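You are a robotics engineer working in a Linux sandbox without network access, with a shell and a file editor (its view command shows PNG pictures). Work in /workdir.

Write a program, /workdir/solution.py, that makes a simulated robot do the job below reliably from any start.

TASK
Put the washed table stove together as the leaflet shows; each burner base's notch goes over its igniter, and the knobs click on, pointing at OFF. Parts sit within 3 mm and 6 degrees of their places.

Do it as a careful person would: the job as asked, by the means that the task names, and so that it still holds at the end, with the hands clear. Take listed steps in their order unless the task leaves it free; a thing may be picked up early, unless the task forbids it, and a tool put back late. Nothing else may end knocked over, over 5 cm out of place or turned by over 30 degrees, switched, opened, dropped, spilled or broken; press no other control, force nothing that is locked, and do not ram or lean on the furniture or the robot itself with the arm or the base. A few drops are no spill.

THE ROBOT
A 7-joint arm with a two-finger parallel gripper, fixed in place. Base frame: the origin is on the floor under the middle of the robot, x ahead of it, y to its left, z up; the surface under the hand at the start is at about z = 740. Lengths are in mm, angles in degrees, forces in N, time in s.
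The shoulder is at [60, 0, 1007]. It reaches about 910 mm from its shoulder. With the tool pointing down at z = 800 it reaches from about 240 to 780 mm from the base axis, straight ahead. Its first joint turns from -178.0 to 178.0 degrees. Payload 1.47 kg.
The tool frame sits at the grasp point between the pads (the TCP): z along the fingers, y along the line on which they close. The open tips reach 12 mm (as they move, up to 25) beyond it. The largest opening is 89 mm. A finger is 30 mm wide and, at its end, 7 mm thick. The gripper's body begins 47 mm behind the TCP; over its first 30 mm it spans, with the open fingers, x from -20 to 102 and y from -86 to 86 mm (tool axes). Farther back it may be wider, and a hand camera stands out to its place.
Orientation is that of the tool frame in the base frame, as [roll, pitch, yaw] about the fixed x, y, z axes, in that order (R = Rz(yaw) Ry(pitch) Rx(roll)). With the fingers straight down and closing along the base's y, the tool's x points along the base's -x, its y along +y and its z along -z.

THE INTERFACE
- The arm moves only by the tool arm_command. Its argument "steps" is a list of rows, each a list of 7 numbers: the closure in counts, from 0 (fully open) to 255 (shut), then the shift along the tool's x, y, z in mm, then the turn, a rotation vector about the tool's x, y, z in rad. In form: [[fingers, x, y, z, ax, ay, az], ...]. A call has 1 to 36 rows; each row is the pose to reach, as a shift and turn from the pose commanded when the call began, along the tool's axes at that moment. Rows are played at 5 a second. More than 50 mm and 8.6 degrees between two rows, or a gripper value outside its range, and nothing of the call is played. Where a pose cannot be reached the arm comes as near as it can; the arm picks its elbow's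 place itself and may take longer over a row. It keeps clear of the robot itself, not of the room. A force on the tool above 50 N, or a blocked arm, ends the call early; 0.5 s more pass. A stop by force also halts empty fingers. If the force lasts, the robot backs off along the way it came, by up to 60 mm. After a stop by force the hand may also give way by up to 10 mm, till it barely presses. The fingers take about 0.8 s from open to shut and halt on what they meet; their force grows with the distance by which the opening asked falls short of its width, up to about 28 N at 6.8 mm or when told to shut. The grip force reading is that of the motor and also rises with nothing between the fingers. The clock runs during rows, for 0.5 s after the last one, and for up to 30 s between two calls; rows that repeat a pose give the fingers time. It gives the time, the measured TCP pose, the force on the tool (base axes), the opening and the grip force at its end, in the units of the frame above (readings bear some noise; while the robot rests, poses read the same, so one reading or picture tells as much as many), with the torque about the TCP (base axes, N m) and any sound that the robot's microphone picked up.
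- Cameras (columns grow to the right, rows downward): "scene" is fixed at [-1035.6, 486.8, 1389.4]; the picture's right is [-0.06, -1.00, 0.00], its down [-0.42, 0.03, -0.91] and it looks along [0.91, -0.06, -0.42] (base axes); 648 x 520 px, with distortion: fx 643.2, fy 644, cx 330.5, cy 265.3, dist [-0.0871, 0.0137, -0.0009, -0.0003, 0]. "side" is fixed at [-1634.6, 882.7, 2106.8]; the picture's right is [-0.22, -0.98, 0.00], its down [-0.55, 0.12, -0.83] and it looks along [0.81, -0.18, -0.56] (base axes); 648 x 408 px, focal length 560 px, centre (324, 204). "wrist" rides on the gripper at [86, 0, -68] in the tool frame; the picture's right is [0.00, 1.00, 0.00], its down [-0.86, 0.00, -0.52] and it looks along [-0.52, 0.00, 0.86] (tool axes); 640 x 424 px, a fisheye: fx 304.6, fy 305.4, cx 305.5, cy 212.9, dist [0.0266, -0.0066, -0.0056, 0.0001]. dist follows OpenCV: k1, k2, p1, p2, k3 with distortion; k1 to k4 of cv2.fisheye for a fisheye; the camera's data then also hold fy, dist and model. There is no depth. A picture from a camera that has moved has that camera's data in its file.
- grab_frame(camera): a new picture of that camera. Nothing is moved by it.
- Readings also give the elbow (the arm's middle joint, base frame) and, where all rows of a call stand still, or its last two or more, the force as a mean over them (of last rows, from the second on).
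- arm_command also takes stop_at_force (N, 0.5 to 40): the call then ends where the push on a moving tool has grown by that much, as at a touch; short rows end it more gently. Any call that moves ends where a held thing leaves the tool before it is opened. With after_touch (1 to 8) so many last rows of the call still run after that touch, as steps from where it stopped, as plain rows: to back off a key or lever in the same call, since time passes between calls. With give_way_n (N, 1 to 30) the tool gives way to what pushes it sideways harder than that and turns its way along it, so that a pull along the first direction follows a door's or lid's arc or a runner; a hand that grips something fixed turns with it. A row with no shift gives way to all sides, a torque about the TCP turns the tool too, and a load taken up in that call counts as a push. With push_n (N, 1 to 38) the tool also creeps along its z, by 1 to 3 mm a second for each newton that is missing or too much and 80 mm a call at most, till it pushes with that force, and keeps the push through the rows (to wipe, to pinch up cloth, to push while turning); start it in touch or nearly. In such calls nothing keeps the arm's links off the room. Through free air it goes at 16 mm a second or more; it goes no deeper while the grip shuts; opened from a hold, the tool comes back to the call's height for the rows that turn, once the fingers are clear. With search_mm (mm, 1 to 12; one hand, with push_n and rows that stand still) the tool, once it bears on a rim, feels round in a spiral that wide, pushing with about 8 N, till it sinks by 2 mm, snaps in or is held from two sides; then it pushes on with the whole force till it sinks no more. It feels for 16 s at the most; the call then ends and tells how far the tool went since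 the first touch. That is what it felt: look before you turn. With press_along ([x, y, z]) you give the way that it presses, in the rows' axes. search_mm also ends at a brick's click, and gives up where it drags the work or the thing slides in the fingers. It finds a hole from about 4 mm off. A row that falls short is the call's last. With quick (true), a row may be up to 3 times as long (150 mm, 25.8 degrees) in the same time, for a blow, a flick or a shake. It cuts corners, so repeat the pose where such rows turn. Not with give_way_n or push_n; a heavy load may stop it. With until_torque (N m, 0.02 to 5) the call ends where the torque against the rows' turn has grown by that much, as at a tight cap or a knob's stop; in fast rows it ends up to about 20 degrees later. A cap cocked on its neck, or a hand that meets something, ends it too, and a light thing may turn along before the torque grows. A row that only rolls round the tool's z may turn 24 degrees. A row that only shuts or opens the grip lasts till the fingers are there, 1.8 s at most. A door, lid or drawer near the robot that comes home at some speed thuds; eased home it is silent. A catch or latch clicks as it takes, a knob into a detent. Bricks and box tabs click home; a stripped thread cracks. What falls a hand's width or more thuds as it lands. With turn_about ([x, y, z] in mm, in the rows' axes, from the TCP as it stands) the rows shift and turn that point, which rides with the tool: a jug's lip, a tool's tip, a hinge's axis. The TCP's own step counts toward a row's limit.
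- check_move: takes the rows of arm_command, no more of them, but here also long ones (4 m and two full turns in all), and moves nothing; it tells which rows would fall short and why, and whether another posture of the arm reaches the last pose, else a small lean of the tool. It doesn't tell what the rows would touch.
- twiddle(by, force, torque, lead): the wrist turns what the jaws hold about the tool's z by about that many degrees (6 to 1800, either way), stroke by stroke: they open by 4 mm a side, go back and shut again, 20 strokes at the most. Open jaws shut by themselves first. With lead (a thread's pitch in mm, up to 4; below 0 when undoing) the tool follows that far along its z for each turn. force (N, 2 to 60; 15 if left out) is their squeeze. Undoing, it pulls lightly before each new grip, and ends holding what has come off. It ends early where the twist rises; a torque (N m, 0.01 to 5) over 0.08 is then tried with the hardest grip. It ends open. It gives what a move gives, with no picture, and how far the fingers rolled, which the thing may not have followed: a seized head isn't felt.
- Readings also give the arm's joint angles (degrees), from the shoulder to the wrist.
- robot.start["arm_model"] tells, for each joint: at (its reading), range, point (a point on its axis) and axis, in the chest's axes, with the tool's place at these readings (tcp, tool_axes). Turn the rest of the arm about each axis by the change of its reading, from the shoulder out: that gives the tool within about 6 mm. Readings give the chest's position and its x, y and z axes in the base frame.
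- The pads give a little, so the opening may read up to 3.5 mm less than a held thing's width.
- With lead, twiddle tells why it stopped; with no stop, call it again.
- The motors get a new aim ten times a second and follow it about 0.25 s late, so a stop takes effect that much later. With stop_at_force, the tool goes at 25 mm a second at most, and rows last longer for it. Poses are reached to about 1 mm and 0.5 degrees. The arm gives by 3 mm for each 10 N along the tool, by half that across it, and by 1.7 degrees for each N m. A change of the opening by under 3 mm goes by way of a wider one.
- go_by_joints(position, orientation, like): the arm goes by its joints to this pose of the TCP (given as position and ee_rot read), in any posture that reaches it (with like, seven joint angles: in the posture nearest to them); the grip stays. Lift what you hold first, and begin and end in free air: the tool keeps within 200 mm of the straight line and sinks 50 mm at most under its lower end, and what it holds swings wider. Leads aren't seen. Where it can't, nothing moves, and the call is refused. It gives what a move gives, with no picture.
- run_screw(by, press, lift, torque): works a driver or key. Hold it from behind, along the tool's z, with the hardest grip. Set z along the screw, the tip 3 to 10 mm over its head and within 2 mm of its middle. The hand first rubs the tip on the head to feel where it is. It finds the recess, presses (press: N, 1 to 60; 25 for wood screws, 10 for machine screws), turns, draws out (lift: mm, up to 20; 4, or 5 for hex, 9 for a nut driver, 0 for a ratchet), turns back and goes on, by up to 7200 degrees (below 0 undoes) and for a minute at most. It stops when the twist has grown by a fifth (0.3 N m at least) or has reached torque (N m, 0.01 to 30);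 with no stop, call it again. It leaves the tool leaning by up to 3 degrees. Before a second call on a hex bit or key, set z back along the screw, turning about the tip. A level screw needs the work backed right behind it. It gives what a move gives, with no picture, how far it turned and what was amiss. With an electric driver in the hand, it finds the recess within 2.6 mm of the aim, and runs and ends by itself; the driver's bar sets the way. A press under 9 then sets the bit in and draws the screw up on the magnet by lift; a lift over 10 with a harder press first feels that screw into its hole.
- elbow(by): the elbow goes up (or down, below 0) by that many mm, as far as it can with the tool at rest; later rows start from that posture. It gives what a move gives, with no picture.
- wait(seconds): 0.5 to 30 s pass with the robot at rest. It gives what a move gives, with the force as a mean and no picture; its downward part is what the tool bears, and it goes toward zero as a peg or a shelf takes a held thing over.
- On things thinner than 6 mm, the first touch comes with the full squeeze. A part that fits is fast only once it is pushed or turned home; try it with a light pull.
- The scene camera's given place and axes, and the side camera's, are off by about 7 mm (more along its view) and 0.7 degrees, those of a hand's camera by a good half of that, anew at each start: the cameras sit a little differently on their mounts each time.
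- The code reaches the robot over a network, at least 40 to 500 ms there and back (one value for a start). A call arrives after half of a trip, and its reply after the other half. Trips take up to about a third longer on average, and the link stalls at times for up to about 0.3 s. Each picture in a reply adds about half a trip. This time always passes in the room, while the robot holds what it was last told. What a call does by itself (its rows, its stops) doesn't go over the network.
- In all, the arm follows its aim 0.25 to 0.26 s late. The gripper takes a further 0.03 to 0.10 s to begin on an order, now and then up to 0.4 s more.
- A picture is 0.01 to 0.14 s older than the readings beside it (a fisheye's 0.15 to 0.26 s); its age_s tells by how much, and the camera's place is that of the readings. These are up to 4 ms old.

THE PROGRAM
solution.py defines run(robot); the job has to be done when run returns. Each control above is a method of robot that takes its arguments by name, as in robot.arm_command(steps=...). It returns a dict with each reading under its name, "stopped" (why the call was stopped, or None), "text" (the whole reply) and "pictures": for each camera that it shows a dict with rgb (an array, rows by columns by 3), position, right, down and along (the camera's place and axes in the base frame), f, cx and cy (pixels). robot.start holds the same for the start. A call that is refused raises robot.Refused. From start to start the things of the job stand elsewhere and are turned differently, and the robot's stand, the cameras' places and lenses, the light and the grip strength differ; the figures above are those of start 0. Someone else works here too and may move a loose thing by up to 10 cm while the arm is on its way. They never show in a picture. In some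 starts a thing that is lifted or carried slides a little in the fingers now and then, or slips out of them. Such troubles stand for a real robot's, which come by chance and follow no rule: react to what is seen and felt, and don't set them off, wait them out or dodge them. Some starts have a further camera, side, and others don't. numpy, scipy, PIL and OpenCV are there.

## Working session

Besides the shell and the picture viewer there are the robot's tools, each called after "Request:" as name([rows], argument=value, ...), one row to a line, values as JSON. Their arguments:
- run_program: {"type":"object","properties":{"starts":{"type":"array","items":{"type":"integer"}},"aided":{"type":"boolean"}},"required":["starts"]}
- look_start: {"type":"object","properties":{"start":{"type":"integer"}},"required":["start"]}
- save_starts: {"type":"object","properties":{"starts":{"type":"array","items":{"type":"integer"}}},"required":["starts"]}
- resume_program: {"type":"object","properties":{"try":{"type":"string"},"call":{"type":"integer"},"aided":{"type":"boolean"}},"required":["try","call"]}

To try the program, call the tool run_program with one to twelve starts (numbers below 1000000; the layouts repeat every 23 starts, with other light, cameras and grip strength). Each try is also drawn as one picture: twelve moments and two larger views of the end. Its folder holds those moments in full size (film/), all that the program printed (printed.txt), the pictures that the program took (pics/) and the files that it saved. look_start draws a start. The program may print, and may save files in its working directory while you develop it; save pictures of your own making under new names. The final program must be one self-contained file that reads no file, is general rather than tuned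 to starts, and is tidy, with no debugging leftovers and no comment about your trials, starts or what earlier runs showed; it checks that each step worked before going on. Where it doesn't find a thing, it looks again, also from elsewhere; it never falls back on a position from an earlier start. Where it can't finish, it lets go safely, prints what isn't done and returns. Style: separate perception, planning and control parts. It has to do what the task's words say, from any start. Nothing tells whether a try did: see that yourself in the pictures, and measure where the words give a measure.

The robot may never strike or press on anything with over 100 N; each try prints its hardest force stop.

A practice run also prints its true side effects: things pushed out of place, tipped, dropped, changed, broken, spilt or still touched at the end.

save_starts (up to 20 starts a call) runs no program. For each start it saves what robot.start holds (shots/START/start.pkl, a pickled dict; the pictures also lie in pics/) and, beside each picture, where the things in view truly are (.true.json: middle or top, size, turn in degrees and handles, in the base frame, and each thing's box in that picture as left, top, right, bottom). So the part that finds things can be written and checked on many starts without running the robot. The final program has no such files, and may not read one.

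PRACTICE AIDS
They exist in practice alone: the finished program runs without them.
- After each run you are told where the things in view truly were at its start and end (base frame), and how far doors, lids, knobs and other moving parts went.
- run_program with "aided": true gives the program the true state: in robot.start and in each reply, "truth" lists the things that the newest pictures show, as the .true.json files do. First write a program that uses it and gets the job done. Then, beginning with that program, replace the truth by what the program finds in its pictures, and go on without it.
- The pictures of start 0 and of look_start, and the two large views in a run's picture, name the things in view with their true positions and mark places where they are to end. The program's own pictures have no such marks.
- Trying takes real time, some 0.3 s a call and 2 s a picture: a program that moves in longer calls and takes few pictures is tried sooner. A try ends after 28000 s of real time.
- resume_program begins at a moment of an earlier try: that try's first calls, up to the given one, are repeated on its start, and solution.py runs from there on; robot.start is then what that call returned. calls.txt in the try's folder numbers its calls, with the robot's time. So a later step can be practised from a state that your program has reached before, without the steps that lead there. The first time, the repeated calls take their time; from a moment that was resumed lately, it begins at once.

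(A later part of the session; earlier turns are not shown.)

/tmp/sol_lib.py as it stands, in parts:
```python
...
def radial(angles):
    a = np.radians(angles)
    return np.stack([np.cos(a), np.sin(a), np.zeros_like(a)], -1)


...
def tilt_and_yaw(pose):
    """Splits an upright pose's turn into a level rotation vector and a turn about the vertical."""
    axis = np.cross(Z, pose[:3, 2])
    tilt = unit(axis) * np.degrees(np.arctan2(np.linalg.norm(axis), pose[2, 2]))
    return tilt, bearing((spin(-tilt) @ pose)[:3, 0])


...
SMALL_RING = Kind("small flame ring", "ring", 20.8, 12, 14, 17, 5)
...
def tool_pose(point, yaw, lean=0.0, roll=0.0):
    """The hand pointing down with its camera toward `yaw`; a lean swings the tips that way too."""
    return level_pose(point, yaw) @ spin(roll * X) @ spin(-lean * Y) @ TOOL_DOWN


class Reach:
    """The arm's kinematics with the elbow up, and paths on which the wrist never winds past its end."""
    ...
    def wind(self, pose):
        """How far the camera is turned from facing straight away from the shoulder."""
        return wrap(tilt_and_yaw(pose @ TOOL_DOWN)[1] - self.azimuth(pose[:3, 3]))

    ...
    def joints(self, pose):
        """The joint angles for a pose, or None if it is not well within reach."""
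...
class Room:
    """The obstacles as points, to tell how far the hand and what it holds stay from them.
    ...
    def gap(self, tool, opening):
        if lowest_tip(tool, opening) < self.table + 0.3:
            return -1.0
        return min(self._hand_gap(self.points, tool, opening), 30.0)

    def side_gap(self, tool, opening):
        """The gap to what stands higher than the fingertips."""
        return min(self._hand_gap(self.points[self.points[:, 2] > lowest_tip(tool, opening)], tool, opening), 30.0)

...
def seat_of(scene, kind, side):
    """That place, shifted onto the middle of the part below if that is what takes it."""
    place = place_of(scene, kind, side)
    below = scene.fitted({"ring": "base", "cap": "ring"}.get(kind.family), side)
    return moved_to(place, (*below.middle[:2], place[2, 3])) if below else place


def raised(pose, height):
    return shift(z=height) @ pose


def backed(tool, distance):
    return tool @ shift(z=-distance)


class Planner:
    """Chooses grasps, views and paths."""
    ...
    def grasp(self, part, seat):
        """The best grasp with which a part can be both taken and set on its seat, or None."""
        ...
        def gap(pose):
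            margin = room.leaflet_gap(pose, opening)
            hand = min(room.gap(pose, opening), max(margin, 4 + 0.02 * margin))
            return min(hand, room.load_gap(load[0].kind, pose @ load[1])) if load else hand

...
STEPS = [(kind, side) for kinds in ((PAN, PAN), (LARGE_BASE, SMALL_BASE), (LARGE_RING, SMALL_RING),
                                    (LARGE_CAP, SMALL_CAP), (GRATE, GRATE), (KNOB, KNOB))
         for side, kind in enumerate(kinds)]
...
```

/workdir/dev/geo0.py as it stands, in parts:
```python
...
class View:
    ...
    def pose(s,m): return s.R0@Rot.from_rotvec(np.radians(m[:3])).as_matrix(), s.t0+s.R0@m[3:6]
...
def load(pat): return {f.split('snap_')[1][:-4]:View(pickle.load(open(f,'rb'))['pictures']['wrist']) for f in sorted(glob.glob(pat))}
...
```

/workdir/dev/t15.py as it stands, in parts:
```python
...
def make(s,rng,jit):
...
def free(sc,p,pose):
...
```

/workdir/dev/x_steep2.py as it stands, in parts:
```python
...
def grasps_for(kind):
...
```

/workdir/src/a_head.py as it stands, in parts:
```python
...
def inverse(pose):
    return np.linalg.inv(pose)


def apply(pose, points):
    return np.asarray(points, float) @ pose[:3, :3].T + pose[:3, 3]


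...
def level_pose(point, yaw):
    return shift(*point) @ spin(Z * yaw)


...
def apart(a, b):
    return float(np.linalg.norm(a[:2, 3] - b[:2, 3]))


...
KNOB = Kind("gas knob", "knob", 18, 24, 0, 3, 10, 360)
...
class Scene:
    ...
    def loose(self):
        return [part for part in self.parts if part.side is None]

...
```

Request:
run_program(starts=[472,473,474,475,476,477,478,479,480,481,482])

```text
start 472: the program ran to its end; ended at 857 s after 424 calls; force stops 0; side effects: none; picture: runs/045_start472/film.png
truly, at the start (base frame, mm): table stove middle [346.0, 383.0, 783.0], turned -44.0 degrees; drip pan middle [-5.0, 593.0, 755.0], turned 82.0 degrees; large burner base middle [121.0, 537.0, 756.0], turned -47.0 degrees; large flame ring middle [209.0, 604.0, 754.0], turned -45.0 degrees; large burner cap middle [269.0, 663.0, 755.0], turned -45.0 degrees; wire grate middle [135.0, 729.0, 773.0], turned -45.0 degrees; drip pan middle [615.0, 1.0, 755.0], turned -82.0 degrees; small burner base middle [520.0, 101.0, 756.0], turned -17.0 degrees; small flame ring middle [595.0, 240.0, 754.0], turned 167.0 degrees; small burner cap middle [635.0, 297.0, 755.0], turned -45.0 degrees; wire grate middle [756.0, 163.0, 772.0], turned -66.0 degrees; gas knob middle [93.0, 465.0, 760.0], turned 139.0 degrees; gas knob middle [428.0, 104.0, 760.0], turned 169.0 degrees; large burner board middle [113.0, 643.0, 744.0], turned -45.0 degrees
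truly, at the end (base frame, mm): table stove middle [346.0, 383.0, 783.0], turned -44.0 degrees; drip pan middle [289.0, 465.0, 813.0], turned 53.0 degrees; large burner base middle [289.0, 464.0, 820.0], turned -44.0 degrees; large flame ring middle [288.0, 464.0, 829.0], turned -104.0 degrees; large burner cap middle [288.0, 465.0, 836.0], turned -44.0 degrees; wire grate middle [289.0, 464.0, 831.0], turned -44.0 degrees; drip pan middle [429.0, 329.0, 813.0], turned -51.0 degrees; small burner base middle [429.0, 327.0, 820.0], turned -44.0 degrees; small flame ring middle [429.0, 327.0, 829.0], turned -129.0 degrees; small burner cap middle [429.0, 328.0, 836.0], turned -29.0 degrees; wire grate middle [430.0, 329.0, 831.0], turned -44.0 degrees; gas knob middle [205.0, 378.0, 821.0], turned -43.0 degrees; gas knob middle [346.0, 242.0, 821.0], turned -44.0 degrees; table stove leaflet middle [617.0, 589.0, 873.0], turned -39.0 degrees; large burner board middle [113.0, 643.0, 744.0], turned -45.0 degrees; small burner board middle [615.0, 141.0, 744.0], turned -45.0 degrees
Trouble with the right small flame ring: the arm was stopped in row 9: the held thing left the tool; the commanded pose is now the measured one.
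Trouble with the right small flame ring: the fingers met something.
Trouble with the right small flame ring: the fingers met something.
The stove is put together.

start 473: the program ran to its end; ended at 737 s after 393 calls; force stops 0; side effects: none; picture: runs/045_start473/film.png
truly, at the start (base frame, mm): table stove middle [539.0, 120.0, 783.0], turned -90.0 degrees; drip pan middle [441.0, 515.0, 755.0], turned -90.0 degrees; large burner base middle [490.0, 379.0, 756.0], turned -115.0 degrees; large flame ring middle [575.0, 379.0, 754.0], turned -90.0 degrees; large burner cap middle [659.0, 379.0, 755.0], turned -90.0 degrees; wire grate middle [611.0, 520.0, 773.0], turned -90.0 degrees; drip pan middle [522.0, -353.0, 755.0], turned 86.0 degrees; small burner base middle [522.0, -146.0, 756.0], turned -19.0 degrees; small flame ring middle [408.0, -172.0, 754.0], turned -174.0 degrees; small burner cap middle [659.0, -139.0, 755.0], turned -90.0 degrees; wire grate middle [702.0, -278.0, 772.0], turned 65.0 degrees; gas knob middle [354.0, 374.0, 752.0], turned -154.0 degrees; gas knob middle [372.0, -31.0, 752.0], turned -170.0 degrees; small burner board middle [535.0, -235.0, 744.0], turned -90.0 degrees
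truly, at the end (base frame, mm): table stove middle [539.0, 120.0, 783.0], turned -90.0 degrees; drip pan middle [558.0, 218.0, 813.0], turned -120.0 degrees; large burner base middle [557.0, 218.0, 820.0], turned -90.0 degrees; large flame ring middle [557.0, 218.0, 829.0], turned -135.0 degrees; large burner cap middle [558.0, 219.0, 836.0], turned -89.0 degrees; wire grate middle [558.0, 217.0, 831.0], turned -90.0 degrees; drip pan middle [558.0, 22.0, 813.0], turned 132.0 degrees; small burner base middle [558.0, 22.0, 820.0], turned -91.0 degrees; small flame ring middle [558.0, 22.0, 829.0], turned -143.0 degrees; small burner cap middle [558.0, 22.0, 836.0], turned -59.0 degrees; wire grate middle [558.0, 22.0, 831.0], turned 90.0 degrees; gas knob middle [438.0, 218.0, 821.0], turned -90.0 degrees; gas knob middle [381.0, -2.0, 752.0], turned -170.0 degrees; table stove leaflet middle [848.0, 99.0, 873.0], turned -81.0 degrees; large burner board middle [535.0, 475.0, 744.0], turned -90.0 degrees; small burner board middle [535.0, -235.0, 744.0], turned -90.0 degrees
Trouble with the right gas knob: no grasp is in reach and clear.
Trouble with the right gas knob: no grasp is in reach and clear.
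Trouble with the right gas knob: no grasp is in reach and clear.
Trouble with the right gas knob: no grasp is in reach and clear.
Trouble with the right gas knob: no grasp is in reach and clear.
Trouble with the right gas knob: no grasp is in reach and clear.
Trouble with the right gas knob: no grasp is in reach and clear.
Trouble with the right gas knob: no grasp is in reach and clear.
Trouble with the right gas knob: no grasp is in reach and clear.
Trouble with the right gas knob: no grasp is in reach and clear.
Giving up: the right gas knob could not be put in place.
Not done: the right gas knob.

start 474: the program ran to its end; ended at 573 s after 310 calls; force stops 0; side effects: none; picture: runs/045_start474/film.png
truly, at the start (base frame, mm): table stove middle [438.0, 396.0, 783.0], turned -45.0 degrees; drip pan middle [43.0, 599.0, 755.0], turned 127.0 degrees; large burner base middle [220.0, 544.0, 756.0], turned -70.0 degrees; large flame ring middle [280.0, 604.0, 754.0], turned -45.0 degrees; large burner cap middle [339.0, 663.0, 755.0], turned -45.0 degrees; wire grate middle [206.0, 729.0, 773.0], turned -45.0 degrees; drip pan middle [639.0, 31.0, 755.0], turned -39.0 degrees; small burner base middle [608.0, 177.0, 756.0], turned -17.0 degrees; small flame ring middle [557.0, 114.0, 754.0], turned 3.0 degrees; small burner cap middle [721.0, 201.0, 755.0], turned -6.0 degrees; wire grate middle [856.0, 157.0, 771.0], turned 137.0 degrees; gas knob middle [136.0, 472.0, 760.0], turned 42.0 degrees; gas knob middle [397.0, 199.0, 752.0], turned 149.0 degrees
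truly, at the end (base frame, mm): table stove middle [438.0, 396.0, 783.0], turned -45.0 degrees; drip pan middle [381.0, 479.0, 813.0], turned 83.0 degrees; large burner base middle [381.0, 477.0, 820.0], turned -46.0 degrees; large flame ring middle [382.0, 478.0, 829.0], turned -105.0 degrees; large burner cap middle [381.0, 478.0, 836.0], turned -68.0 degrees; wire grate middle [382.0, 478.0, 831.0], turned -45.0 degrees; drip pan middle [521.0, 340.0, 813.0], turned -8.0 degrees; small burner base middle [520.0, 340.0, 820.0], turned -45.0 degrees; small flame ring middle [520.0, 340.0, 829.0], turned -44.0 degrees; small burner cap middle [519.0, 341.0, 836.0], turned 24.0 degrees; wire grate middle [521.0, 341.0, 831.0], turned 135.0 degrees; gas knob middle [297.0, 393.0, 821.0], turned -45.0 degrees; gas knob middle [436.0, 255.0, 821.0], turned -46.0 degrees; table stove leaflet middle [634.0, 587.0, 873.0], turned -46.0 degrees; large burner board middle [184.0, 643.0, 744.0], turned -45.0 degrees; small burner board middle [710.0, 146.0, 744.0], turned -42.0 degrees
Trouble with the right small flame ring: the arm was stopped in row 8: the held thing left the tool; the commanded pose is now the measured one.
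The stove is put together.

start 475: the program ran to its end; ended at 582 s after 289 calls; force stops 0; side effects: none; picture: runs/045_start475/film.png
truly, at the start (base frame, mm): table stove middle [439.0, 20.0, 783.0], turned -90.0 degrees; drip pan middle [295.0, 473.0, 755.0], turned 106.0 degrees; large burner base middle [390.0, 279.0, 756.0], turned -115.0 degrees; large flame ring middle [475.0, 279.0, 754.0], turned -90.0 degrees; large burner cap middle [559.0, 279.0, 755.0], turned -90.0 degrees; wire grate middle [511.0, 420.0, 773.0], turned -90.0 degrees; drip pan middle [340.0, -477.0, 754.0], turned -164.0 degrees; small burner base middle [361.0, -356.0, 756.0], turned 4.0 degrees; small flame ring middle [475.0, -239.0, 754.0], turned -90.0 degrees; small burner cap middle [649.0, -290.0, 747.0], turned 49.0 degrees; wire grate middle [541.0, -462.0, 771.0], turned 14.0 degrees; gas knob middle [264.0, 253.0, 757.0], turned -74.0 degrees; gas knob middle [280.0, -221.0, 760.0], turned -37.0 degrees; small burner board middle [435.0, -335.0, 744.0], turned -90.0 degrees
truly, at the end (base frame, mm): table stove middle [440.0, 20.0, 783.0], turned -90.0 degrees; drip pan middle [457.0, 119.0, 813.0], turned 62.0 degrees; large burner base middle [458.0, 118.0, 820.0], turned -90.0 degrees; large flame ring middle [457.0, 118.0, 829.0], turned -151.0 degrees; large burner cap middle [458.0, 119.0, 836.0], turned -105.0 degrees; wire grate middle [458.0, 118.0, 831.0], turned -90.0 degrees; drip pan middle [458.0, -77.0, 813.0], turned -119.0 degrees; small burner base middle [458.0, -78.0, 820.0], turned -90.0 degrees; small flame ring middle [458.0, -78.0, 829.0], turned -46.0 degrees; small burner cap middle [458.0, -79.0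, 836.0], turned 141.0 degrees; wire grate middle [458.0, -79.0, 831.0], turned 0.0 degrees; gas knob middle [338.0, 118.0, 821.0], turned -91.0 degrees; gas knob middle [338.0, -78.0, 821.0], turned -90.0 degrees; table stove leaflet middle [737.0, -16.0, 873.0], turned -97.0 degrees; small burner board middle [435.0, -335.0, 744.0], turned -90.0 degrees; large burner board middle [435.0, 375.0, 744.0], turned -90.0 degrees
The stove is put together.

start 476: the program ran to its end; ended at 625 s after 285 calls; force stops 0; side effects: none; picture: runs/045_start476/film.png
truly, at the start (base frame, mm): table stove middle [297.0, 396.0, 783.0], turned -45.0 degrees; drip pan middle [-52.0, 605.0, 755.0], turned -45.0 degrees; large burner base middle [99.0, 548.0, 756.0], turned 45.0 degrees; large flame ring middle [139.0, 604.0, 754.0], turned -45.0 degrees; large burner cap middle [198.0, 663.0, 755.0], turned -45.0 degrees; wire grate middle [64.0, 729.0, 773.0], turned -45.0 degrees; drip pan middle [558.0, -2.0, 755.0], turned -167.0 degrees; small burner base middle [445.0, 177.0, 756.0], turned -20.0 degrees; small flame ring middle [505.0, 238.0, 754.0], turned -45.0 degrees; small burner cap middle [564.0, 297.0, 755.0], turned -45.0 degrees; wire grate middle [696.0, 234.0, 772.0], turned 155.0 degrees; gas knob middle [-4.0, 511.0, 760.0], turned 105.0 degrees; gas knob middle [479.0, 118.0, 760.0], turned -140.0 degrees; table stove leaflet middle [549.0, 565.0, 873.0], turned -37.0 degrees
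truly, at the end (base frame, mm): table stove middle [297.0, 396.0, 783.0], turned -45.0 degrees; drip pan middle [241.0, 479.0, 813.0], turned -75.0 degrees; large burner base middle [241.0, 477.0, 820.0], turned -45.0 degrees; large flame ring middle [241.0, 478.0, 829.0], turned -90.0 degrees; large burner cap middle [240.0, 478.0, 836.0], turned -59.0 degrees; wire grate middle [242.0, 478.0, 831.0], turned -45.0 degrees; drip pan middle [379.0, 339.0, 813.0], turned -122.0 degrees; small burner base middle [379.0, 340.0, 820.0], turned -45.0 degrees; small flame ring middle [380.0, 340.0, 829.0], turned 15.0 degrees; small burner cap middle [380.0, 339.0, 836.0], turned -14.0 degrees; wire grate middle [379.0, 340.0, 831.0], turned -135.0 degrees; gas knob middle [156.0, 393.0, 821.0], turned -45.0 degrees; gas knob middle [294.0, 255.0, 821.0], turned -45.0 degrees; table stove leaflet middle [549.0, 565.0, 873.0], turned -37.0 degrees; large burner board middle [42.0, 643.0, 744.0], turned -45.0 degrees; small burner board middle [544.0, 141.0, 744.0], turned -45.0 degrees
The stove is put together.

start 477: the program ran to its end; ended at 612 s after 279 calls; force stops 0; side effects: none; picture: runs/045_start477/film.png
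truly, at the start (base frame, mm): table stove middle [332.0, 431.0, 783.0], turned -45.0 degrees; drip pan middle [-45.0, 697.0, 755.0], turned -136.0 degrees; large burner base middle [61.0, 571.0, 756.0], turned -116.0 degrees; large flame ring middle [150.0, 621.0, 754.0], turned 128.0 degrees; large burner cap middle [233.0, 699.0, 755.0], turned -45.0 degrees; wire grate middle [100.0, 764.0, 773.0], turned -45.0 degrees; drip pan middle [517.0, 38.0, 755.0], turned 174.0 degrees; small burner base middle [463.0, 187.0, 756.0], turned -180.0 degrees; small flame ring middle [514.0, 271.0, 754.0], turned 39.0 degrees; small burner cap middle [597.0, 326.0, 755.0], turned -46.0 degrees; wire grate middle [704.0, 200.0, 773.0], turned 27.0 degrees; gas knob middle [7.0, 486.0, 752.0], turned -24.0 degrees; gas knob middle [379.0, 124.0, 757.0], turned 109.0 degrees
truly, at the end (base frame, mm): table stove middle [332.0, 431.0, 783.0], turned -45.0 degrees; drip pan middle [275.0, 513.0, 813.0], turned -166.0 degrees; large burner base middle [276.0, 513.0, 820.0], turned -45.0 degrees; large flame ring middle [276.0, 513.0, 829.0], turned 83.0 degrees; large burner cap middle [276.0, 513.0, 836.0], turned -59.0 degrees; wire grate middle [277.0, 513.0, 831.0], turned -45.0 degrees; drip pan middle [414.0, 375.0, 813.0], turned -141.0 degrees; small burner base middle [414.0, 374.0, 820.0], turned -45.0 degrees; small flame ring middle [415.0, 374.0, 829.0], turned 128.0 degrees; small burner cap middle [414.0, 374.0, 836.0], turned -16.0 degrees; wire grate middle [414.0, 373.0, 831.0], turned 135.0 degrees; gas knob middle [191.0, 429.0, 821.0], turned -45.0 degrees; gas knob middle [329.0, 290.0, 821.0], turned -45.0 degrees; table stove leaflet middle [550.0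, 660.0, 873.0], turned -40.0 degrees; large burner board middle [78.0, 679.0, 744.0], turned -45.0 degrees; small burner board middle [575.0, 170.0, 744.0], turned -46.0 degrees
The stove is put together.

start 478: the program ran to its end; ended at 638 s after 298 calls; force stops 0; side effects: none; picture: runs/045_start478/film.png
truly, at the start (base frame, mm): table stove middle [261.0, 431.0, 783.0], turned -45.0 degrees; drip pan middle [-110.0, 610.0, 755.0], turned -123.0 degrees; large burner base middle [43.0, 579.0, 756.0], turned -70.0 degrees; large flame ring middle [103.0, 639.0, 754.0], turned -45.0 degrees; large burner cap middle [163.0, 699.0, 755.0], turned -45.0 degrees; wire grate middle [29.0, 764.0, 773.0], turned -45.0 degrees; drip pan middle [468.0, 44.0, 755.0], turned 115.0 degrees; small burner base middle [417.0, 174.0, 756.0], turned 49.0 degrees; small flame ring middle [184.0, 248.0, 746.0], turned 34.0 degrees; small burner cap middle [529.0, 332.0, 755.0], turned -45.0 degrees; wire grate middle [691.0, 181.0, 770.0], turned 146.0 degrees; gas knob middle [-34.0, 476.0, 757.0], turned -111.0 degrees; gas knob middle [289.0, 168.0, 752.0], turned 65.0 degrees; small burner board middle [509.0, 177.0, 744.0], turned -45.0 degrees
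truly, at the end (base frame, mm): table stove middle [261.0, 431.0, 783.0], turned -45.0 degrees; drip pan middle [204.0, 513.0, 813.0], turned -153.0 degrees; large burner base middle [204.0, 513.0, 820.0], turned -45.0 degrees; large flame ring middle [204.0, 514.0, 829.0], turned -76.0 degrees; large burner cap middle [204.0, 514.0, 836.0], turned -45.0 degrees; wire grate middle [205.0, 512.0, 831.0], turned 45.0 degrees; drip pan middle [345.0, 375.0, 813.0], turned 161.0 degrees; small burner base middle [344.0, 375.0, 820.0], turned -48.0 degrees; small flame ring middle [343.0, 375.0, 829.0], turned -133.0 degrees; small burner cap middle [344.0, 375.0, 836.0], turned -15.0 degrees; wire grate middle [344.0, 374.0, 831.0], turned -135.0 degrees; gas knob middle [120.0, 429.0, 821.0], turned -45.0 degrees; gas knob middle [259.0, 290.0, 821.0], turned -45.0 degrees; table stove leaflet middle [464.0, 639.0, 873.0], turned -46.0 degrees; small burner board middle [509.0, 177.0, 744.0], turned -45.0 degrees; large burner board middle [7.0, 679.0, 744.0], turned -45.0 degrees
The stove is put together.

start 479: the program ran to its end; ended at 517 s after 293 calls; force stops 0; side effects: none; picture: runs/045_start479/film.png
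truly, at the start (base frame, mm): table stove middle [297.0, 396.0, 783.0], turned -45.0 degrees; drip pan middle [-93.0, 650.0, 755.0], turned -4.0 degrees; large burner base middle [89.0, 557.0, 756.0], turned -70.0 degrees; large flame ring middle [149.0, 617.0, 754.0], turned -45.0 degrees; large burner cap middle [209.0, 677.0, 755.0], turned -45.0 degrees; wire grate middle [75.0, 742.0, 773.0], turned -45.0 degrees; drip pan middle [513.0, 18.0, 755.0], turned -77.0 degrees; small burner base middle [438.0, 185.0, 756.0], turned -156.0 degrees; small flame ring middle [642.0, 364.0, 746.0], turned 31.0 degrees; small burner cap middle [564.0, 297.0, 755.0], turned -45.0 degrees; wire grate middle [717.0, 178.0, 770.0], turned 10.0 degrees; gas knob middle [-16.0, 449.0, 752.0], turned -65.0 degrees; gas knob middle [393.0, 82.0, 760.0], turned 83.0 degrees; large burner board middle [53.0, 657.0, 744.0], turned -45.0 degrees
truly, at the end (base frame, mm): table stove middle [297.0, 396.0, 783.0], turned -45.0 degrees; drip pan middle [240.0, 478.0, 813.0], turned -34.0 degrees; large burner base middle [240.0, 477.0, 820.0], turned -45.0 degrees; large flame ring middle [240.0, 478.0, 829.0], turned -90.0 degrees; large burner cap middle [240.0, 478.0, 836.0], turned -55.0 degrees; wire grate middle [240.0, 479.0, 831.0], turned -45.0 degrees; drip pan middle [379.0, 340.0, 813.0], turned -32.0 degrees; small burner base middle [379.0, 339.0, 820.0], turned -45.0 degrees; small flame ring middle [380.0, 340.0, 829.0], turned 136.0 degrees; small burner cap middle [380.0, 341.0, 836.0], turned -14.0 degrees; wire grate middle [379.0, 340.0, 831.0], turned 135.0 degrees; gas knob middle [156.0, 393.0, 821.0], turned -45.0 degrees; gas knob middle [294.0, 254.0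, 821.0], turned -44.0 degrees; table stove leaflet middle [513.0, 614.0, 873.0], turned -40.0 degrees; small burner board middle [544.0, 141.0, 744.0], turned -45.0 degrees; large burner board middle [53.0, 657.0, 744.0], turned -45.0 degrees
Trouble with the right wire grate: it was not seen again where it had been.
The stove is put together.

start 480: the program ran to its end; ended at 532 s after 281 calls; force stops 0; side effects: none; picture: runs/045_start480/film.png
truly, at the start (base frame, mm): table stove middle [403.0, 360.0, 783.0], turned -45.0 degrees; drip pan middle [14.0, 553.0, 755.0], turned 49.0 degrees; large burner base middle [175.0, 521.0, 756.0], turned -146.0 degrees; large flame ring middle [245.0, 569.0, 754.0], turned -45.0 degrees; large burner cap middle [304.0, 628.0, 755.0], turned -45.0 degrees; wire grate middle [170.0, 694.0, 773.0], turned -45.0 degrees; drip pan middle [692.0, -40.0, 754.0], turned 156.0 degrees; small burner base middle [466.0, 61.0, 756.0], turned -103.0 degrees; small flame ring middle [535.0, -36.0, 754.0], turned -20.0 degrees; small burner cap middle [753.0, 338.0, 747.0], turned 175.0 degrees; wire grate middle [782.0, 181.0, 772.0], turned 138.0 degrees; gas knob middle [141.0, 388.0, 752.0], turned -156.0 degrees; gas knob middle [381.0, 120.0, 752.0], turned 54.0 degrees; table stove leaflet middle [593.0, 554.0, 873.0], turned -46.0 degrees; small burner board middle [630.0, 93.0, 744.0], turned -45.0 degrees
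truly, at the end (base frame, mm): table stove middle [403.0, 360.0, 783.0], turned -45.0 degrees; drip pan middle [346.0, 443.0, 813.0], turned 19.0 degrees; large burner base middle [346.0, 443.0, 820.0], turned -44.0 degrees; large flame ring middle [346.0, 443.0, 829.0], turned -105.0 degrees; large burner cap middle [346.0, 442.0, 836.0], turned -60.0 degrees; wire grate middle [346.0, 443.0, 831.0], turned -45.0 degrees; drip pan middle [485.0, 303.0, 813.0], turned -159.0 degrees; small burner base middle [485.0, 304.0, 820.0], turned -45.0 degrees; small flame ring middle [485.0, 304.0, 829.0], turned 13.0 degrees; small burner cap middle [486.0, 304.0, 836.0], turned 115.0 degrees; wire grate middle [485.0, 304.0, 831.0], turned 135.0 degrees; gas knob middle [262.0, 358.0, 821.0], turned -44.0 degrees; gas knob middle [400.0, 219.0, 821.0], turned -45.0 degrees; table stove leaflet middle [593.0, 554.0, 873.0], turned -46.0 degrees; small burner board middle [630.0, 93.0, 744.0], turned -45.0 degrees; large burner board middle [149.0, 608.0, 744.0], turned -45.0 degrees
The stove is put together.

start 481: the program ran to its end; ended at 514 s after 277 calls; force stops 0; side effects: none; picture: runs/045_start481/film.png
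truly, at the start (base frame, mm): table stove middle [342.0, 444.0, 783.0], turned -43.0 degrees; drip pan middle [-23.0, 706.0, 755.0], turned -58.0 degrees; large burner base middle [128.0, 601.0, 756.0], turned 143.0 degrees; large flame ring middle [209.0, 675.0, 754.0], turned -45.0 degrees; large burner cap middle [269.0, 734.0, 755.0], turned -45.0 degrees; wire grate middle [135.0, 800.0, 773.0], turned -45.0 degrees; drip pan middle [629.0, 182.0, 755.0], turned 33.0 degrees; small burner base middle [515.0, 248.0, 756.0], turned -20.0 degrees; small flame ring middle [564.0, 51.0, 754.0], turned 96.0 degrees; small burner cap middle [615.0, 362.0, 755.0], turned 161.0 degrees; wire grate middle [755.0, 313.0, 772.0], turned -140.0 degrees; gas knob middle [63.0, 513.0, 756.0], turned -4.0 degrees; gas knob middle [477.0, 139.0, 760.0], turned 6.0 degrees; small burner board middle [615.0, 212.0, 744.0], turned -45.0 degrees
truly, at the end (base frame, mm): table stove middle [342.0, 444.0, 783.0], turned -43.0 degrees; drip pan middle [282.0, 524.0, 813.0], turned -86.0 degrees; large burner base middle [282.0, 523.0, 820.0], turned -43.0 degrees; large flame ring middle [282.0, 524.0, 829.0], turned -88.0 degrees; large burner cap middle [282.0, 524.0, 836.0], turned -43.0 degrees; wire grate middle [282.0, 524.0, 831.0], turned -133.0 degrees; drip pan middle [427.0, 391.0, 813.0], turned 65.0 degrees; small burner base middle [426.0, 391.0, 820.0], turned -43.0 degrees; small flame ring middle [426.0, 391.0, 829.0], turned 128.0 degrees; small burner cap middle [426.0, 391.0, 836.0], turned -167.0 degrees; wire grate middle [426.0, 392.0, 831.0], turned -132.0 degrees; gas knob middle [201.0, 435.0, 821.0], turned -43.0 degrees; gas knob middle [345.0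, 303.0, 821.0], turned -43.0 degrees; table stove leaflet middle [578.0, 670.0, 873.0], turned -45.0 degrees; large burner board middle [113.0, 714.0, 744.0], turned -45.0 degrees; small burner board middle [615.0, 212.0, 744.0], turned -45.0 degrees
The stove is put together.

start 482: the program ran to its end; ended at 554 s after 280 calls; force stops 0; side effects: none; picture: runs/045_start482/film.png
truly, at the start (base frame, mm): table stove middle [261.0, 431.0, 783.0], turned -45.0 degrees; drip pan middle [-155.0, 695.0, 755.0], turned 34.0 degrees; large burner base middle [5.0, 543.0, 756.0], turned -122.0 degrees; large flame ring middle [103.0, 639.0, 754.0], turned -45.0 degrees; large burner cap middle [163.0, 699.0, 755.0], turned -45.0 degrees; wire grate middle [29.0, 764.0, 773.0], turned -45.0 degrees; drip pan middle [470.0, 19.0, 755.0], turned -7.0 degrees; small burner base middle [376.0, 188.0, 756.0], turned 94.0 degrees; small flame ring middle [505.0, 301.0, 754.0], turned 179.0 degrees; small burner cap middle [575.0, 352.0, 751.0], turned -168.0 degrees; wire grate middle [657.0, 199.0, 772.0], turned -5.0 degrees; gas knob middle [-33.0, 472.0, 757.0], turned 59.0 degrees; gas knob middle [258.0, 174.0, 752.0], turned 11.0 degrees; large burner board middle [7.0, 679.0, 744.0], turned -45.0 degrees; table stove leaflet middle [463.0, 636.0, 873.0], turned -40.0 degrees
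truly, at the end (base frame, mm): table stove middle [261.0, 431.0, 783.0], turned -45.0 degrees; drip pan middle [206.0, 513.0, 813.0], turned -10.0 degrees; large burner base middle [205.0, 513.0, 820.0], turned -45.0 degrees; large flame ring middle [205.0, 514.0, 829.0], turned -75.0 degrees; large burner cap middle [205.0, 513.0, 836.0], turned -45.0 degrees; wire grate middle [205.0, 512.0, 831.0], turned -135.0 degrees; drip pan middle [344.0, 374.0, 813.0], turned 38.0 degrees; small burner base middle [343.0, 375.0, 820.0], turned -45.0 degrees; small flame ring middle [344.0, 376.0, 829.0], turned -121.0 degrees; small burner cap middle [344.0, 376.0, 836.0], turned -150.0 degrees; wire grate middle [343.0, 376.0, 831.0], turned 45.0 degrees; gas knob middle [120.0, 429.0, 821.0], turned -45.0 degrees; gas knob middle [259.0, 290.0, 821.0], turned -45.0 degrees; table stove leaflet middle [463.0, 636.0, 873.0], turned -40.0 degrees; small burner board middle [509.0, 177.0, 744.0], turned -45.0 degrees; large burner board middle [7.0, 679.0, 744.0], turned -45.0 degrees
The stove is put together.
```

```bash
cd /workdir/dev; cat > t58.py <<'EOF'
from t15 import *
from collections import Counter
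rng=np.random.default_rng(0); sc,pts,settle=make(13,rng,False)
S=pickle.load(open('/workdir/shots/13/start.pkl','rb')); P=Planner(Reach(S),sc)
print(S['arm_model']['range'])
for k,side in STEPS[:-1]:
    seat=seat_of(sc,k,side); p=min([p for p in sc.loose if p.kind is k],key=lambda p:apart(p.pose,seat)); p.side=side; p.pose=seat
p=sc.loose[0]; p.pose=level_pose((381,-2,740),-80); print(apply(inverse(sc.stove),p.pose[:3,3]))
sc.boards=pts[(np.abs(pts-p.middle)[:,:2]<90).all(1)]
pickle.dump((13,sc,p,1,None),open('/tmp/ng/13_0_knob1_9.pkl','wb'))
print(P.grasp(p,seat_of(sc,KNOB,1)))
room=Room(sc,p); C=Counter()
for g in grasps_for(KNOB):
    tool=p.pose@g.hand; w=P.reach.wind(tool); gap=min(room.gap(tool,g.width),room.gap(tool,g.opening))
    if gap>-3: print('wind %.0f lean %.0f width %.0f play %d gap %.1f side %.1f'%(w,np.degrees(np.arcsin(-tool[2,0]*-1)),g.width,g.play,gap,min(room.side_gap(backed(tool,b),g.opening) for b in (0,15,40))),[P.reach.joints(t) is not None for t in (tool,backed(tool,40),raised(tool,86))]) if g.play==8 and abs(w)<=165 else None
EOF
python3 t58.py | head -70; python3 - <<'EOF'
import cv2,glob
f=sorted(glob.glob('/workdir/runs/045_start473/pics/*_wrist.png'))[-9:-3]
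import numpy as np
ims=[cv2.resize(cv2.imread(x),None,fx=0.7,fy=0.7,interpolation=cv2.INTER_AREA) for x in f]
cv2.imwrite('/tmp/a.png',np.hstack(ims[:3]))
EOF
```

```text
[[-175.0, 175.0], [-116.0, 118.0], [-175.0, 175.0], [-3.0, 181.0], [-175.0, 175.0], [-95.0, 178.0], [-175.0, 175.0]]
[ 122.  -177.5  -66. ]
None
wind -40 lean 28 width 36 play 8 gap -1.5 side -1.5 [False, False, False]
wind -40 lean 36 width 36 play 8 gap -1.4 side -1.4 [False, False, False]
wind -41 lean 44 width 36 play 8 gap -0.4 side -0.4 [False, False, False]
wind -30 lean 20 width 36 play 8 gap -0.7 side -0.7 [False, False, False]
wind -30 lean 28 width 36 play 8 gap 1.4 side 1.4 [False, False, False]
wind -30 lean 36 width 36 play 8 gap 0.4 side 0.4 [False, False, False]
wind -30 lean 44 width 36 play 8 gap 1.6 side 1.6 [False, False, False]
wind -20 lean 10 width 36 play 8 gap 2.0 side 2.3 [False, False, True]
wind -20 lean 20 width 36 play 8 gap 5.1 side 5.1 [False, False, False]
wind -20 lean 28 width 36 play 8 gap 3.7 side 3.7 [False, False, False]
wind -20 lean 36 width 36 play 8 gap 2.1 side 2.1 [False, False, False]
wind -20 lean 44 width 36 play 8 gap 4.1 side 4.4 [False, False, False]
wind -10 lean 10 width 36 play 8 gap 7.3 side 7.3 [False, False, True]
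wind -10 lean 20 width 36 play 8 gap 8.9 side 8.9 [False, False, False]
wind -10 lean 28 width 36 play 8 gap 6.6 side 6.6 [False, False, False]
wind -10 lean 36 width 36 play 8 gap 5.2 side 5.2 [False, False, False]
wind -10 lean 44 width 36 play 8 gap 7.6 side 7.6 [False, False, False]
wind 0 lean 10 width 36 play 8 gap 2.8 side 2.8 [False, False, True]
wind 0 lean 20 width 36 play 8 gap 12.1 side 12.7 [False, False, False]
wind 0 lean 28 width 36 play 8 gap 10.6 side 10.6 [False, False, False]
wind 0 lean 36 width 36 play 8 gap 9.3 side 9.6 [False, False, False]
wind 0 lean 44 width 36 play 8 gap 11.5 side 12.1 [False, False, False]
wind 10 lean 10 width 36 play 8 gap 3.4 side 3.4 [False, False, True]
wind 10 lean 20 width 36 play 8 gap 8.7 side 8.7 [False, False, False]
wind 10 lean 28 width 36 play 8 gap 6.5 side 6.5 [False, False, False]
wind 10 lean 36 width 36 play 8 gap 5.0 side 5.0 [False, False, False]
wind 11 lean 44 width 36 play 8 gap 7.5 side 7.5 [False, False, False]
wind 20 lean 10 width 36 play 8 gap 2.1 side 2.1 [False, False, True]
wind 20 lean 20 width 36 play 8 gap 5.4 side 5.4 [False, False, False]
wind 21 lean 28 width 36 play 8 gap 3.4 side 3.4 [False, False, False]
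wind 21 lean 36 width 36 play 8 gap 1.8 side 1.8 [False, False, False]
wind 21 lean 44 width 36 play 8 gap 4.2 side 4.2 [False, False, False]
wind 30 lean 20 width 36 play 8 gap -0.6 side -0.6 [False, False, False]
wind 31 lean 28 width 36 play 8 gap 1.5 side 1.5 [False, False, False]
wind 31 lean 36 width 36 play 8 gap 0.0 side 0.0 [False, False, False]
wind 31 lean 44 width 36 play 8 gap 1.9 side 2.1 [False, False, False]
wind 41 lean 28 width 36 play 8 gap -1.7 side -1.7 [False, False, False]
wind 41 lean 36 width 36 play 8 gap -0.8 side -0.8 [False, False, False]
wind 41 lean 44 width 36 play 8 gap 0.2 side 0.2 [False, False, False]
wind 150 lean -20 width 36 play 8 gap -0.7 side -0.7 [False, False, False]
wind 160 lean 0 width 36 play 8 gap -2.7 side -2.7 [True, True, True]
wind 160 lean -10 width 36 play 8 gap 2.0 side 2.3 [False, False, True]
wind 160 lean -20 width 36 play 8 gap 5.1 side 5.1 [False, False, False]
wind -160 lean 0 width 36 play 8 gap -2.8 side -2.8 [True, True, True]
wind -160 lean -10 width 36 play 8 gap 2.1 side 2.1 [False, False, True]
wind -160 lean -20 width 36 play 8 gap 5.4 side 5.4 [False, False, False]
wind -150 lean -20 width 36 play 8 gap -0.6 side -0.6 [False, False, False]
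wind 10 lean 0 width 34 play 8 gap -0.4 side -0.4 [True, True, True]
wind 10 lean 10 width 34 play 8 gap 8.6 side 8.6 [False, False, True]
wind 10 lean 20 width 34 play 8 gap 5.6 side 5.6 [False, False, False]
wind 10 lean 28 width 34 play 8 gap 6.1 side 6.2 [False, False, False]
wind 10 lean 36 width 34 play 8 gap 6.6 side 6.6 [False, False, False]
wind 11 lean 44 width 34 play 8 gap 6.2 side 6.2 [False, False, False]
```

View /tmp/a.png

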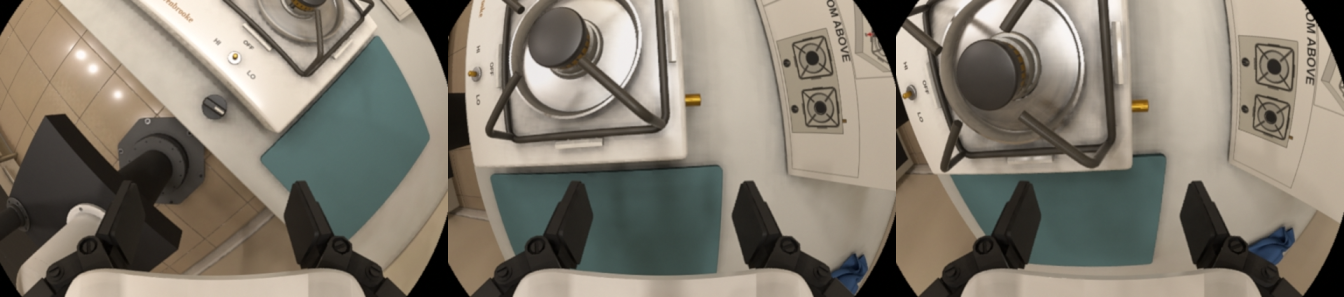

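```bash
cd /workdir/dev; cat > t59.py <<'EOF'
from t15 import *
import sol_lib
S=pickle.load(open('/workdir/shots/13/start.pkl','rb')); R=Reach(S)
R.LOW=np.full(7,-400); R.HIGH=np.full(7,400)
for x in (381,330,300):
  for lean in (-10,0,5,10,20,28):
    t=tool_pose((x,-2,775),10,lean); print(x,lean,R.joints(t),R.joints(backed(t,40)))
EOF
python3 t59.py; cat > t60.py <<'EOF'
# knobs and rings along the stove's front: how many places have a grasp
from t15 import *
import sol_lib
def go(s,variants):
    rng=np.random.default_rng(s); out={k:[] for k in variants}
    S=pickle.load(open(f'/workdir/shots/{s}/start.pkl','rb'))
    for kind,side,upto in ((KNOB,0,10),(KNOB,1,11),(SMALL_RING,1,5)):
        sc,pts,settle=make(s,rng,False); P=Planner(Reach(S),sc)
        for k,sd in STEPS[:upto]:
            seat=seat_of(sc,k,sd); p=min([p for p in sc.loose if p.kind is k],key=lambda p:apart(p.pose,seat)); p.side=sd; p.pose=seat
        seat=seat_of(sc,kind,side); p=min([p for p in sc.loose if p.kind is kind],key=lambda p:apart(p.pose,seat)); p0=p.pose; n=0
        for _ in range(200):
            pose=settle(kind,(p0[:3,3]+radial(rng.uniform(0,360))*rng.uniform(30,100))[:2],tilt_and_yaw(p0)[1])
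            if not free(sc,p,pose): continue
            n+=1
            if n>12: break
            p.pose=pose; sc.boards=pts[(np.abs(pts-p.middle)[:,:2]<90).all(1)]; got=False
            for name,(lo,hi) in variants.items():
                P.reach.LOW,P.reach.HIGH=np.array(lo),np.array(hi)
                got=got or P.grasp(p,seat) is not None; out[name].append(got)
                if name=='now' and not got: pickle.dump((s,sc,p,side,None),open('/tmp/ng2/%d_%s%d_%d.pkl'%(s,kind.family,side,n),'wb'))
            p.pose=p0
    return {k:(len(v)-sum(v)) for k,v in out.items()},len(v:=out['now'])
os.makedirs('/tmp/ng2',exist_ok=True)
V={'now':([-170,-75,-1,36,-75,14,-164],[170,100,1,166,75,140,164]),
   'w3':([-170,-75,-1,36,-75,3,-164],[170,100,1,170,75,140,164]),
   'free':([-170,-75,-1,36,-180,-60,-400],[170,100,1,170,180,140,400])}
for s in range(int(sys.argv[1]),23,2): print(s,go(s,V),flush=True)
EOF
(timeout 540 python3 t60.py 0 > /tmp/b0.txt 2>&1 &) ; timeout 540 python3 t60.py 1 > /tmp/b1.txt 2>&1; sleep 15; cat /tmp/b0.txt /tmp/b1.txt
```

```text
381 -10 [  0.39   1.57   0.   150.78  -2.71  37.53  -7.31] [  0.69  -4.03   0.   148.21  -2.24  45.71  -7.59]
381 0 [ -0.37  -3.5    0.   159.5    0.    24.   -10.36] [ -0.37 -11.89   0.   158.36   0.    33.52 -10.36]
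381 5 [ -0.41  -5.35   0.   163.64   2.81  16.8  -13.03] [ -0.77 -15.34   0.   163.29   2.05  27.14 -12.54]
381 10 [  0.68  -6.41   0.   167.35   9.62   9.32 -18.66] [ -0.93 -18.32   0.   168.07   5.06  20.51 -15.47]
381 20 [ 14.56  -2.48   0.   162.58  91.74  -1.54 -87.44] [  2.94 -21.65   0.   176.36  23.69   5.94 -30.21]
381 28 [-13.95   1.77   0.   177.2  -24.74 -27.07   0.9 ] [  14.29  -16.14    0.    167.62  109.8    -2.06 -106.  ]
330 -10 [  0.43  -6.93   0.   160.82  -2.79  36.    -7.16] [  0.81 -13.67   0.   158.1   -2.23  45.46  -7.48]
330 0 [ -0.44 -13.01   0.   169.31   0.    23.7  -10.43] [ -0.44 -22.96   0.   167.94   0.    35.02 -10.43]
330 5 [ -0.44 -15.24   0.   173.39   3.06  16.96 -13.31] [ -0.99 -27.75   0.   172.83   1.9   30.02 -12.59]
330 10 [  0.62 -16.64   0.   177.22   8.96   9.68 -18.05] [ -1.32 -32.2    0.   177.67   4.67  24.79 -15.39]
330 20 None [ -0.19 -40.18   0.   186.95  14.55  13.95 -23.71]
330 28 [-19.38  -4.35   0.   186.51 -27.59 -29.8   -2.07] [  6.09 -44.1    0.   193.32  31.41   3.37 -34.83]
300 -10 [  0.48 -12.88   0.   166.6   -2.76  36.18  -7.16] [  0.91 -20.2    0.   163.74  -2.17  46.35  -7.45]
300 0 [ -0.5  -19.81   0.   175.06   0.    24.75 -10.49] [ -0.5  -31.36   0.   173.47   0.    37.89 -10.49]
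300 5 [ -0.58 -22.71   0.   179.19   2.85  18.63 -13.22] [ -1.2  -37.36   0.   178.41   1.73  34.06 -12.58]
300 10 [  0.26 -24.87   0.   183.12   7.87  12.   -17.28] [ -1.87 -43.88   0.   183.43   3.93  30.72 -15.07]
300 20 None [ -3.24 -61.77   0.   193.78   9.4   28.81 -20.73]
300 28 None None
0 ({'now': 1, 'w3': 0, 'free': 0}, 36)
2 ({'now': 0, 'w3': 0, 'free': 0}, 36)
4 ({'now': 3, 'w3': 0, 'free': 0}, 36)
6 ({'now': 1, 'w3': 1, 'free': 0}, 36)
8 ({'now': 0, 'w3': 0, 'free': 0}, 36)
10 ({'now': 0, 'w3': 0, 'free': 0}, 36)
12 ({'now': 0, 'w3': 0, 'free': 0}, 36)
14 ({'now': 0, 'w3': 0, 'free': 0}, 36)
16 ({'now': 0, 'w3': 0, 'free': 0}, 36)
18 ({'now': 6, 'w3': 3, 'free': 3}, 36)
20 ({'now': 0, 'w3': 0, 'free': 0}, 36)
1 ({'now': 1, 'w3': 0, 'free': 0}, 36)
3 ({'now': 1, 'w3': 0, 'free': 0}, 36)
5 ({'now': 1, 'w3': 0, 'free': 0}, 36)
7 ({'now': 0, 'w3': 0, 'free': 0}, 36)
9 ({'now': 1, 'w3': 1, 'free': 1}, 36)
11 ({'now': 2, 'w3': 0, 'free': 0}, 36)
13 ({'now': 2, 'w3': 1, 'free': 1}, 36)
15 ({'now': 2, 'w3': 0, 'free': 0}, 36)
17 ({'now': 1, 'w3': 1, 'free': 1}, 36)
19 ({'now': 0, 'w3': 0, 'free': 0}, 36)
21 ({'now': 0, 'w3': 0, 'free': 0}, 36)
```

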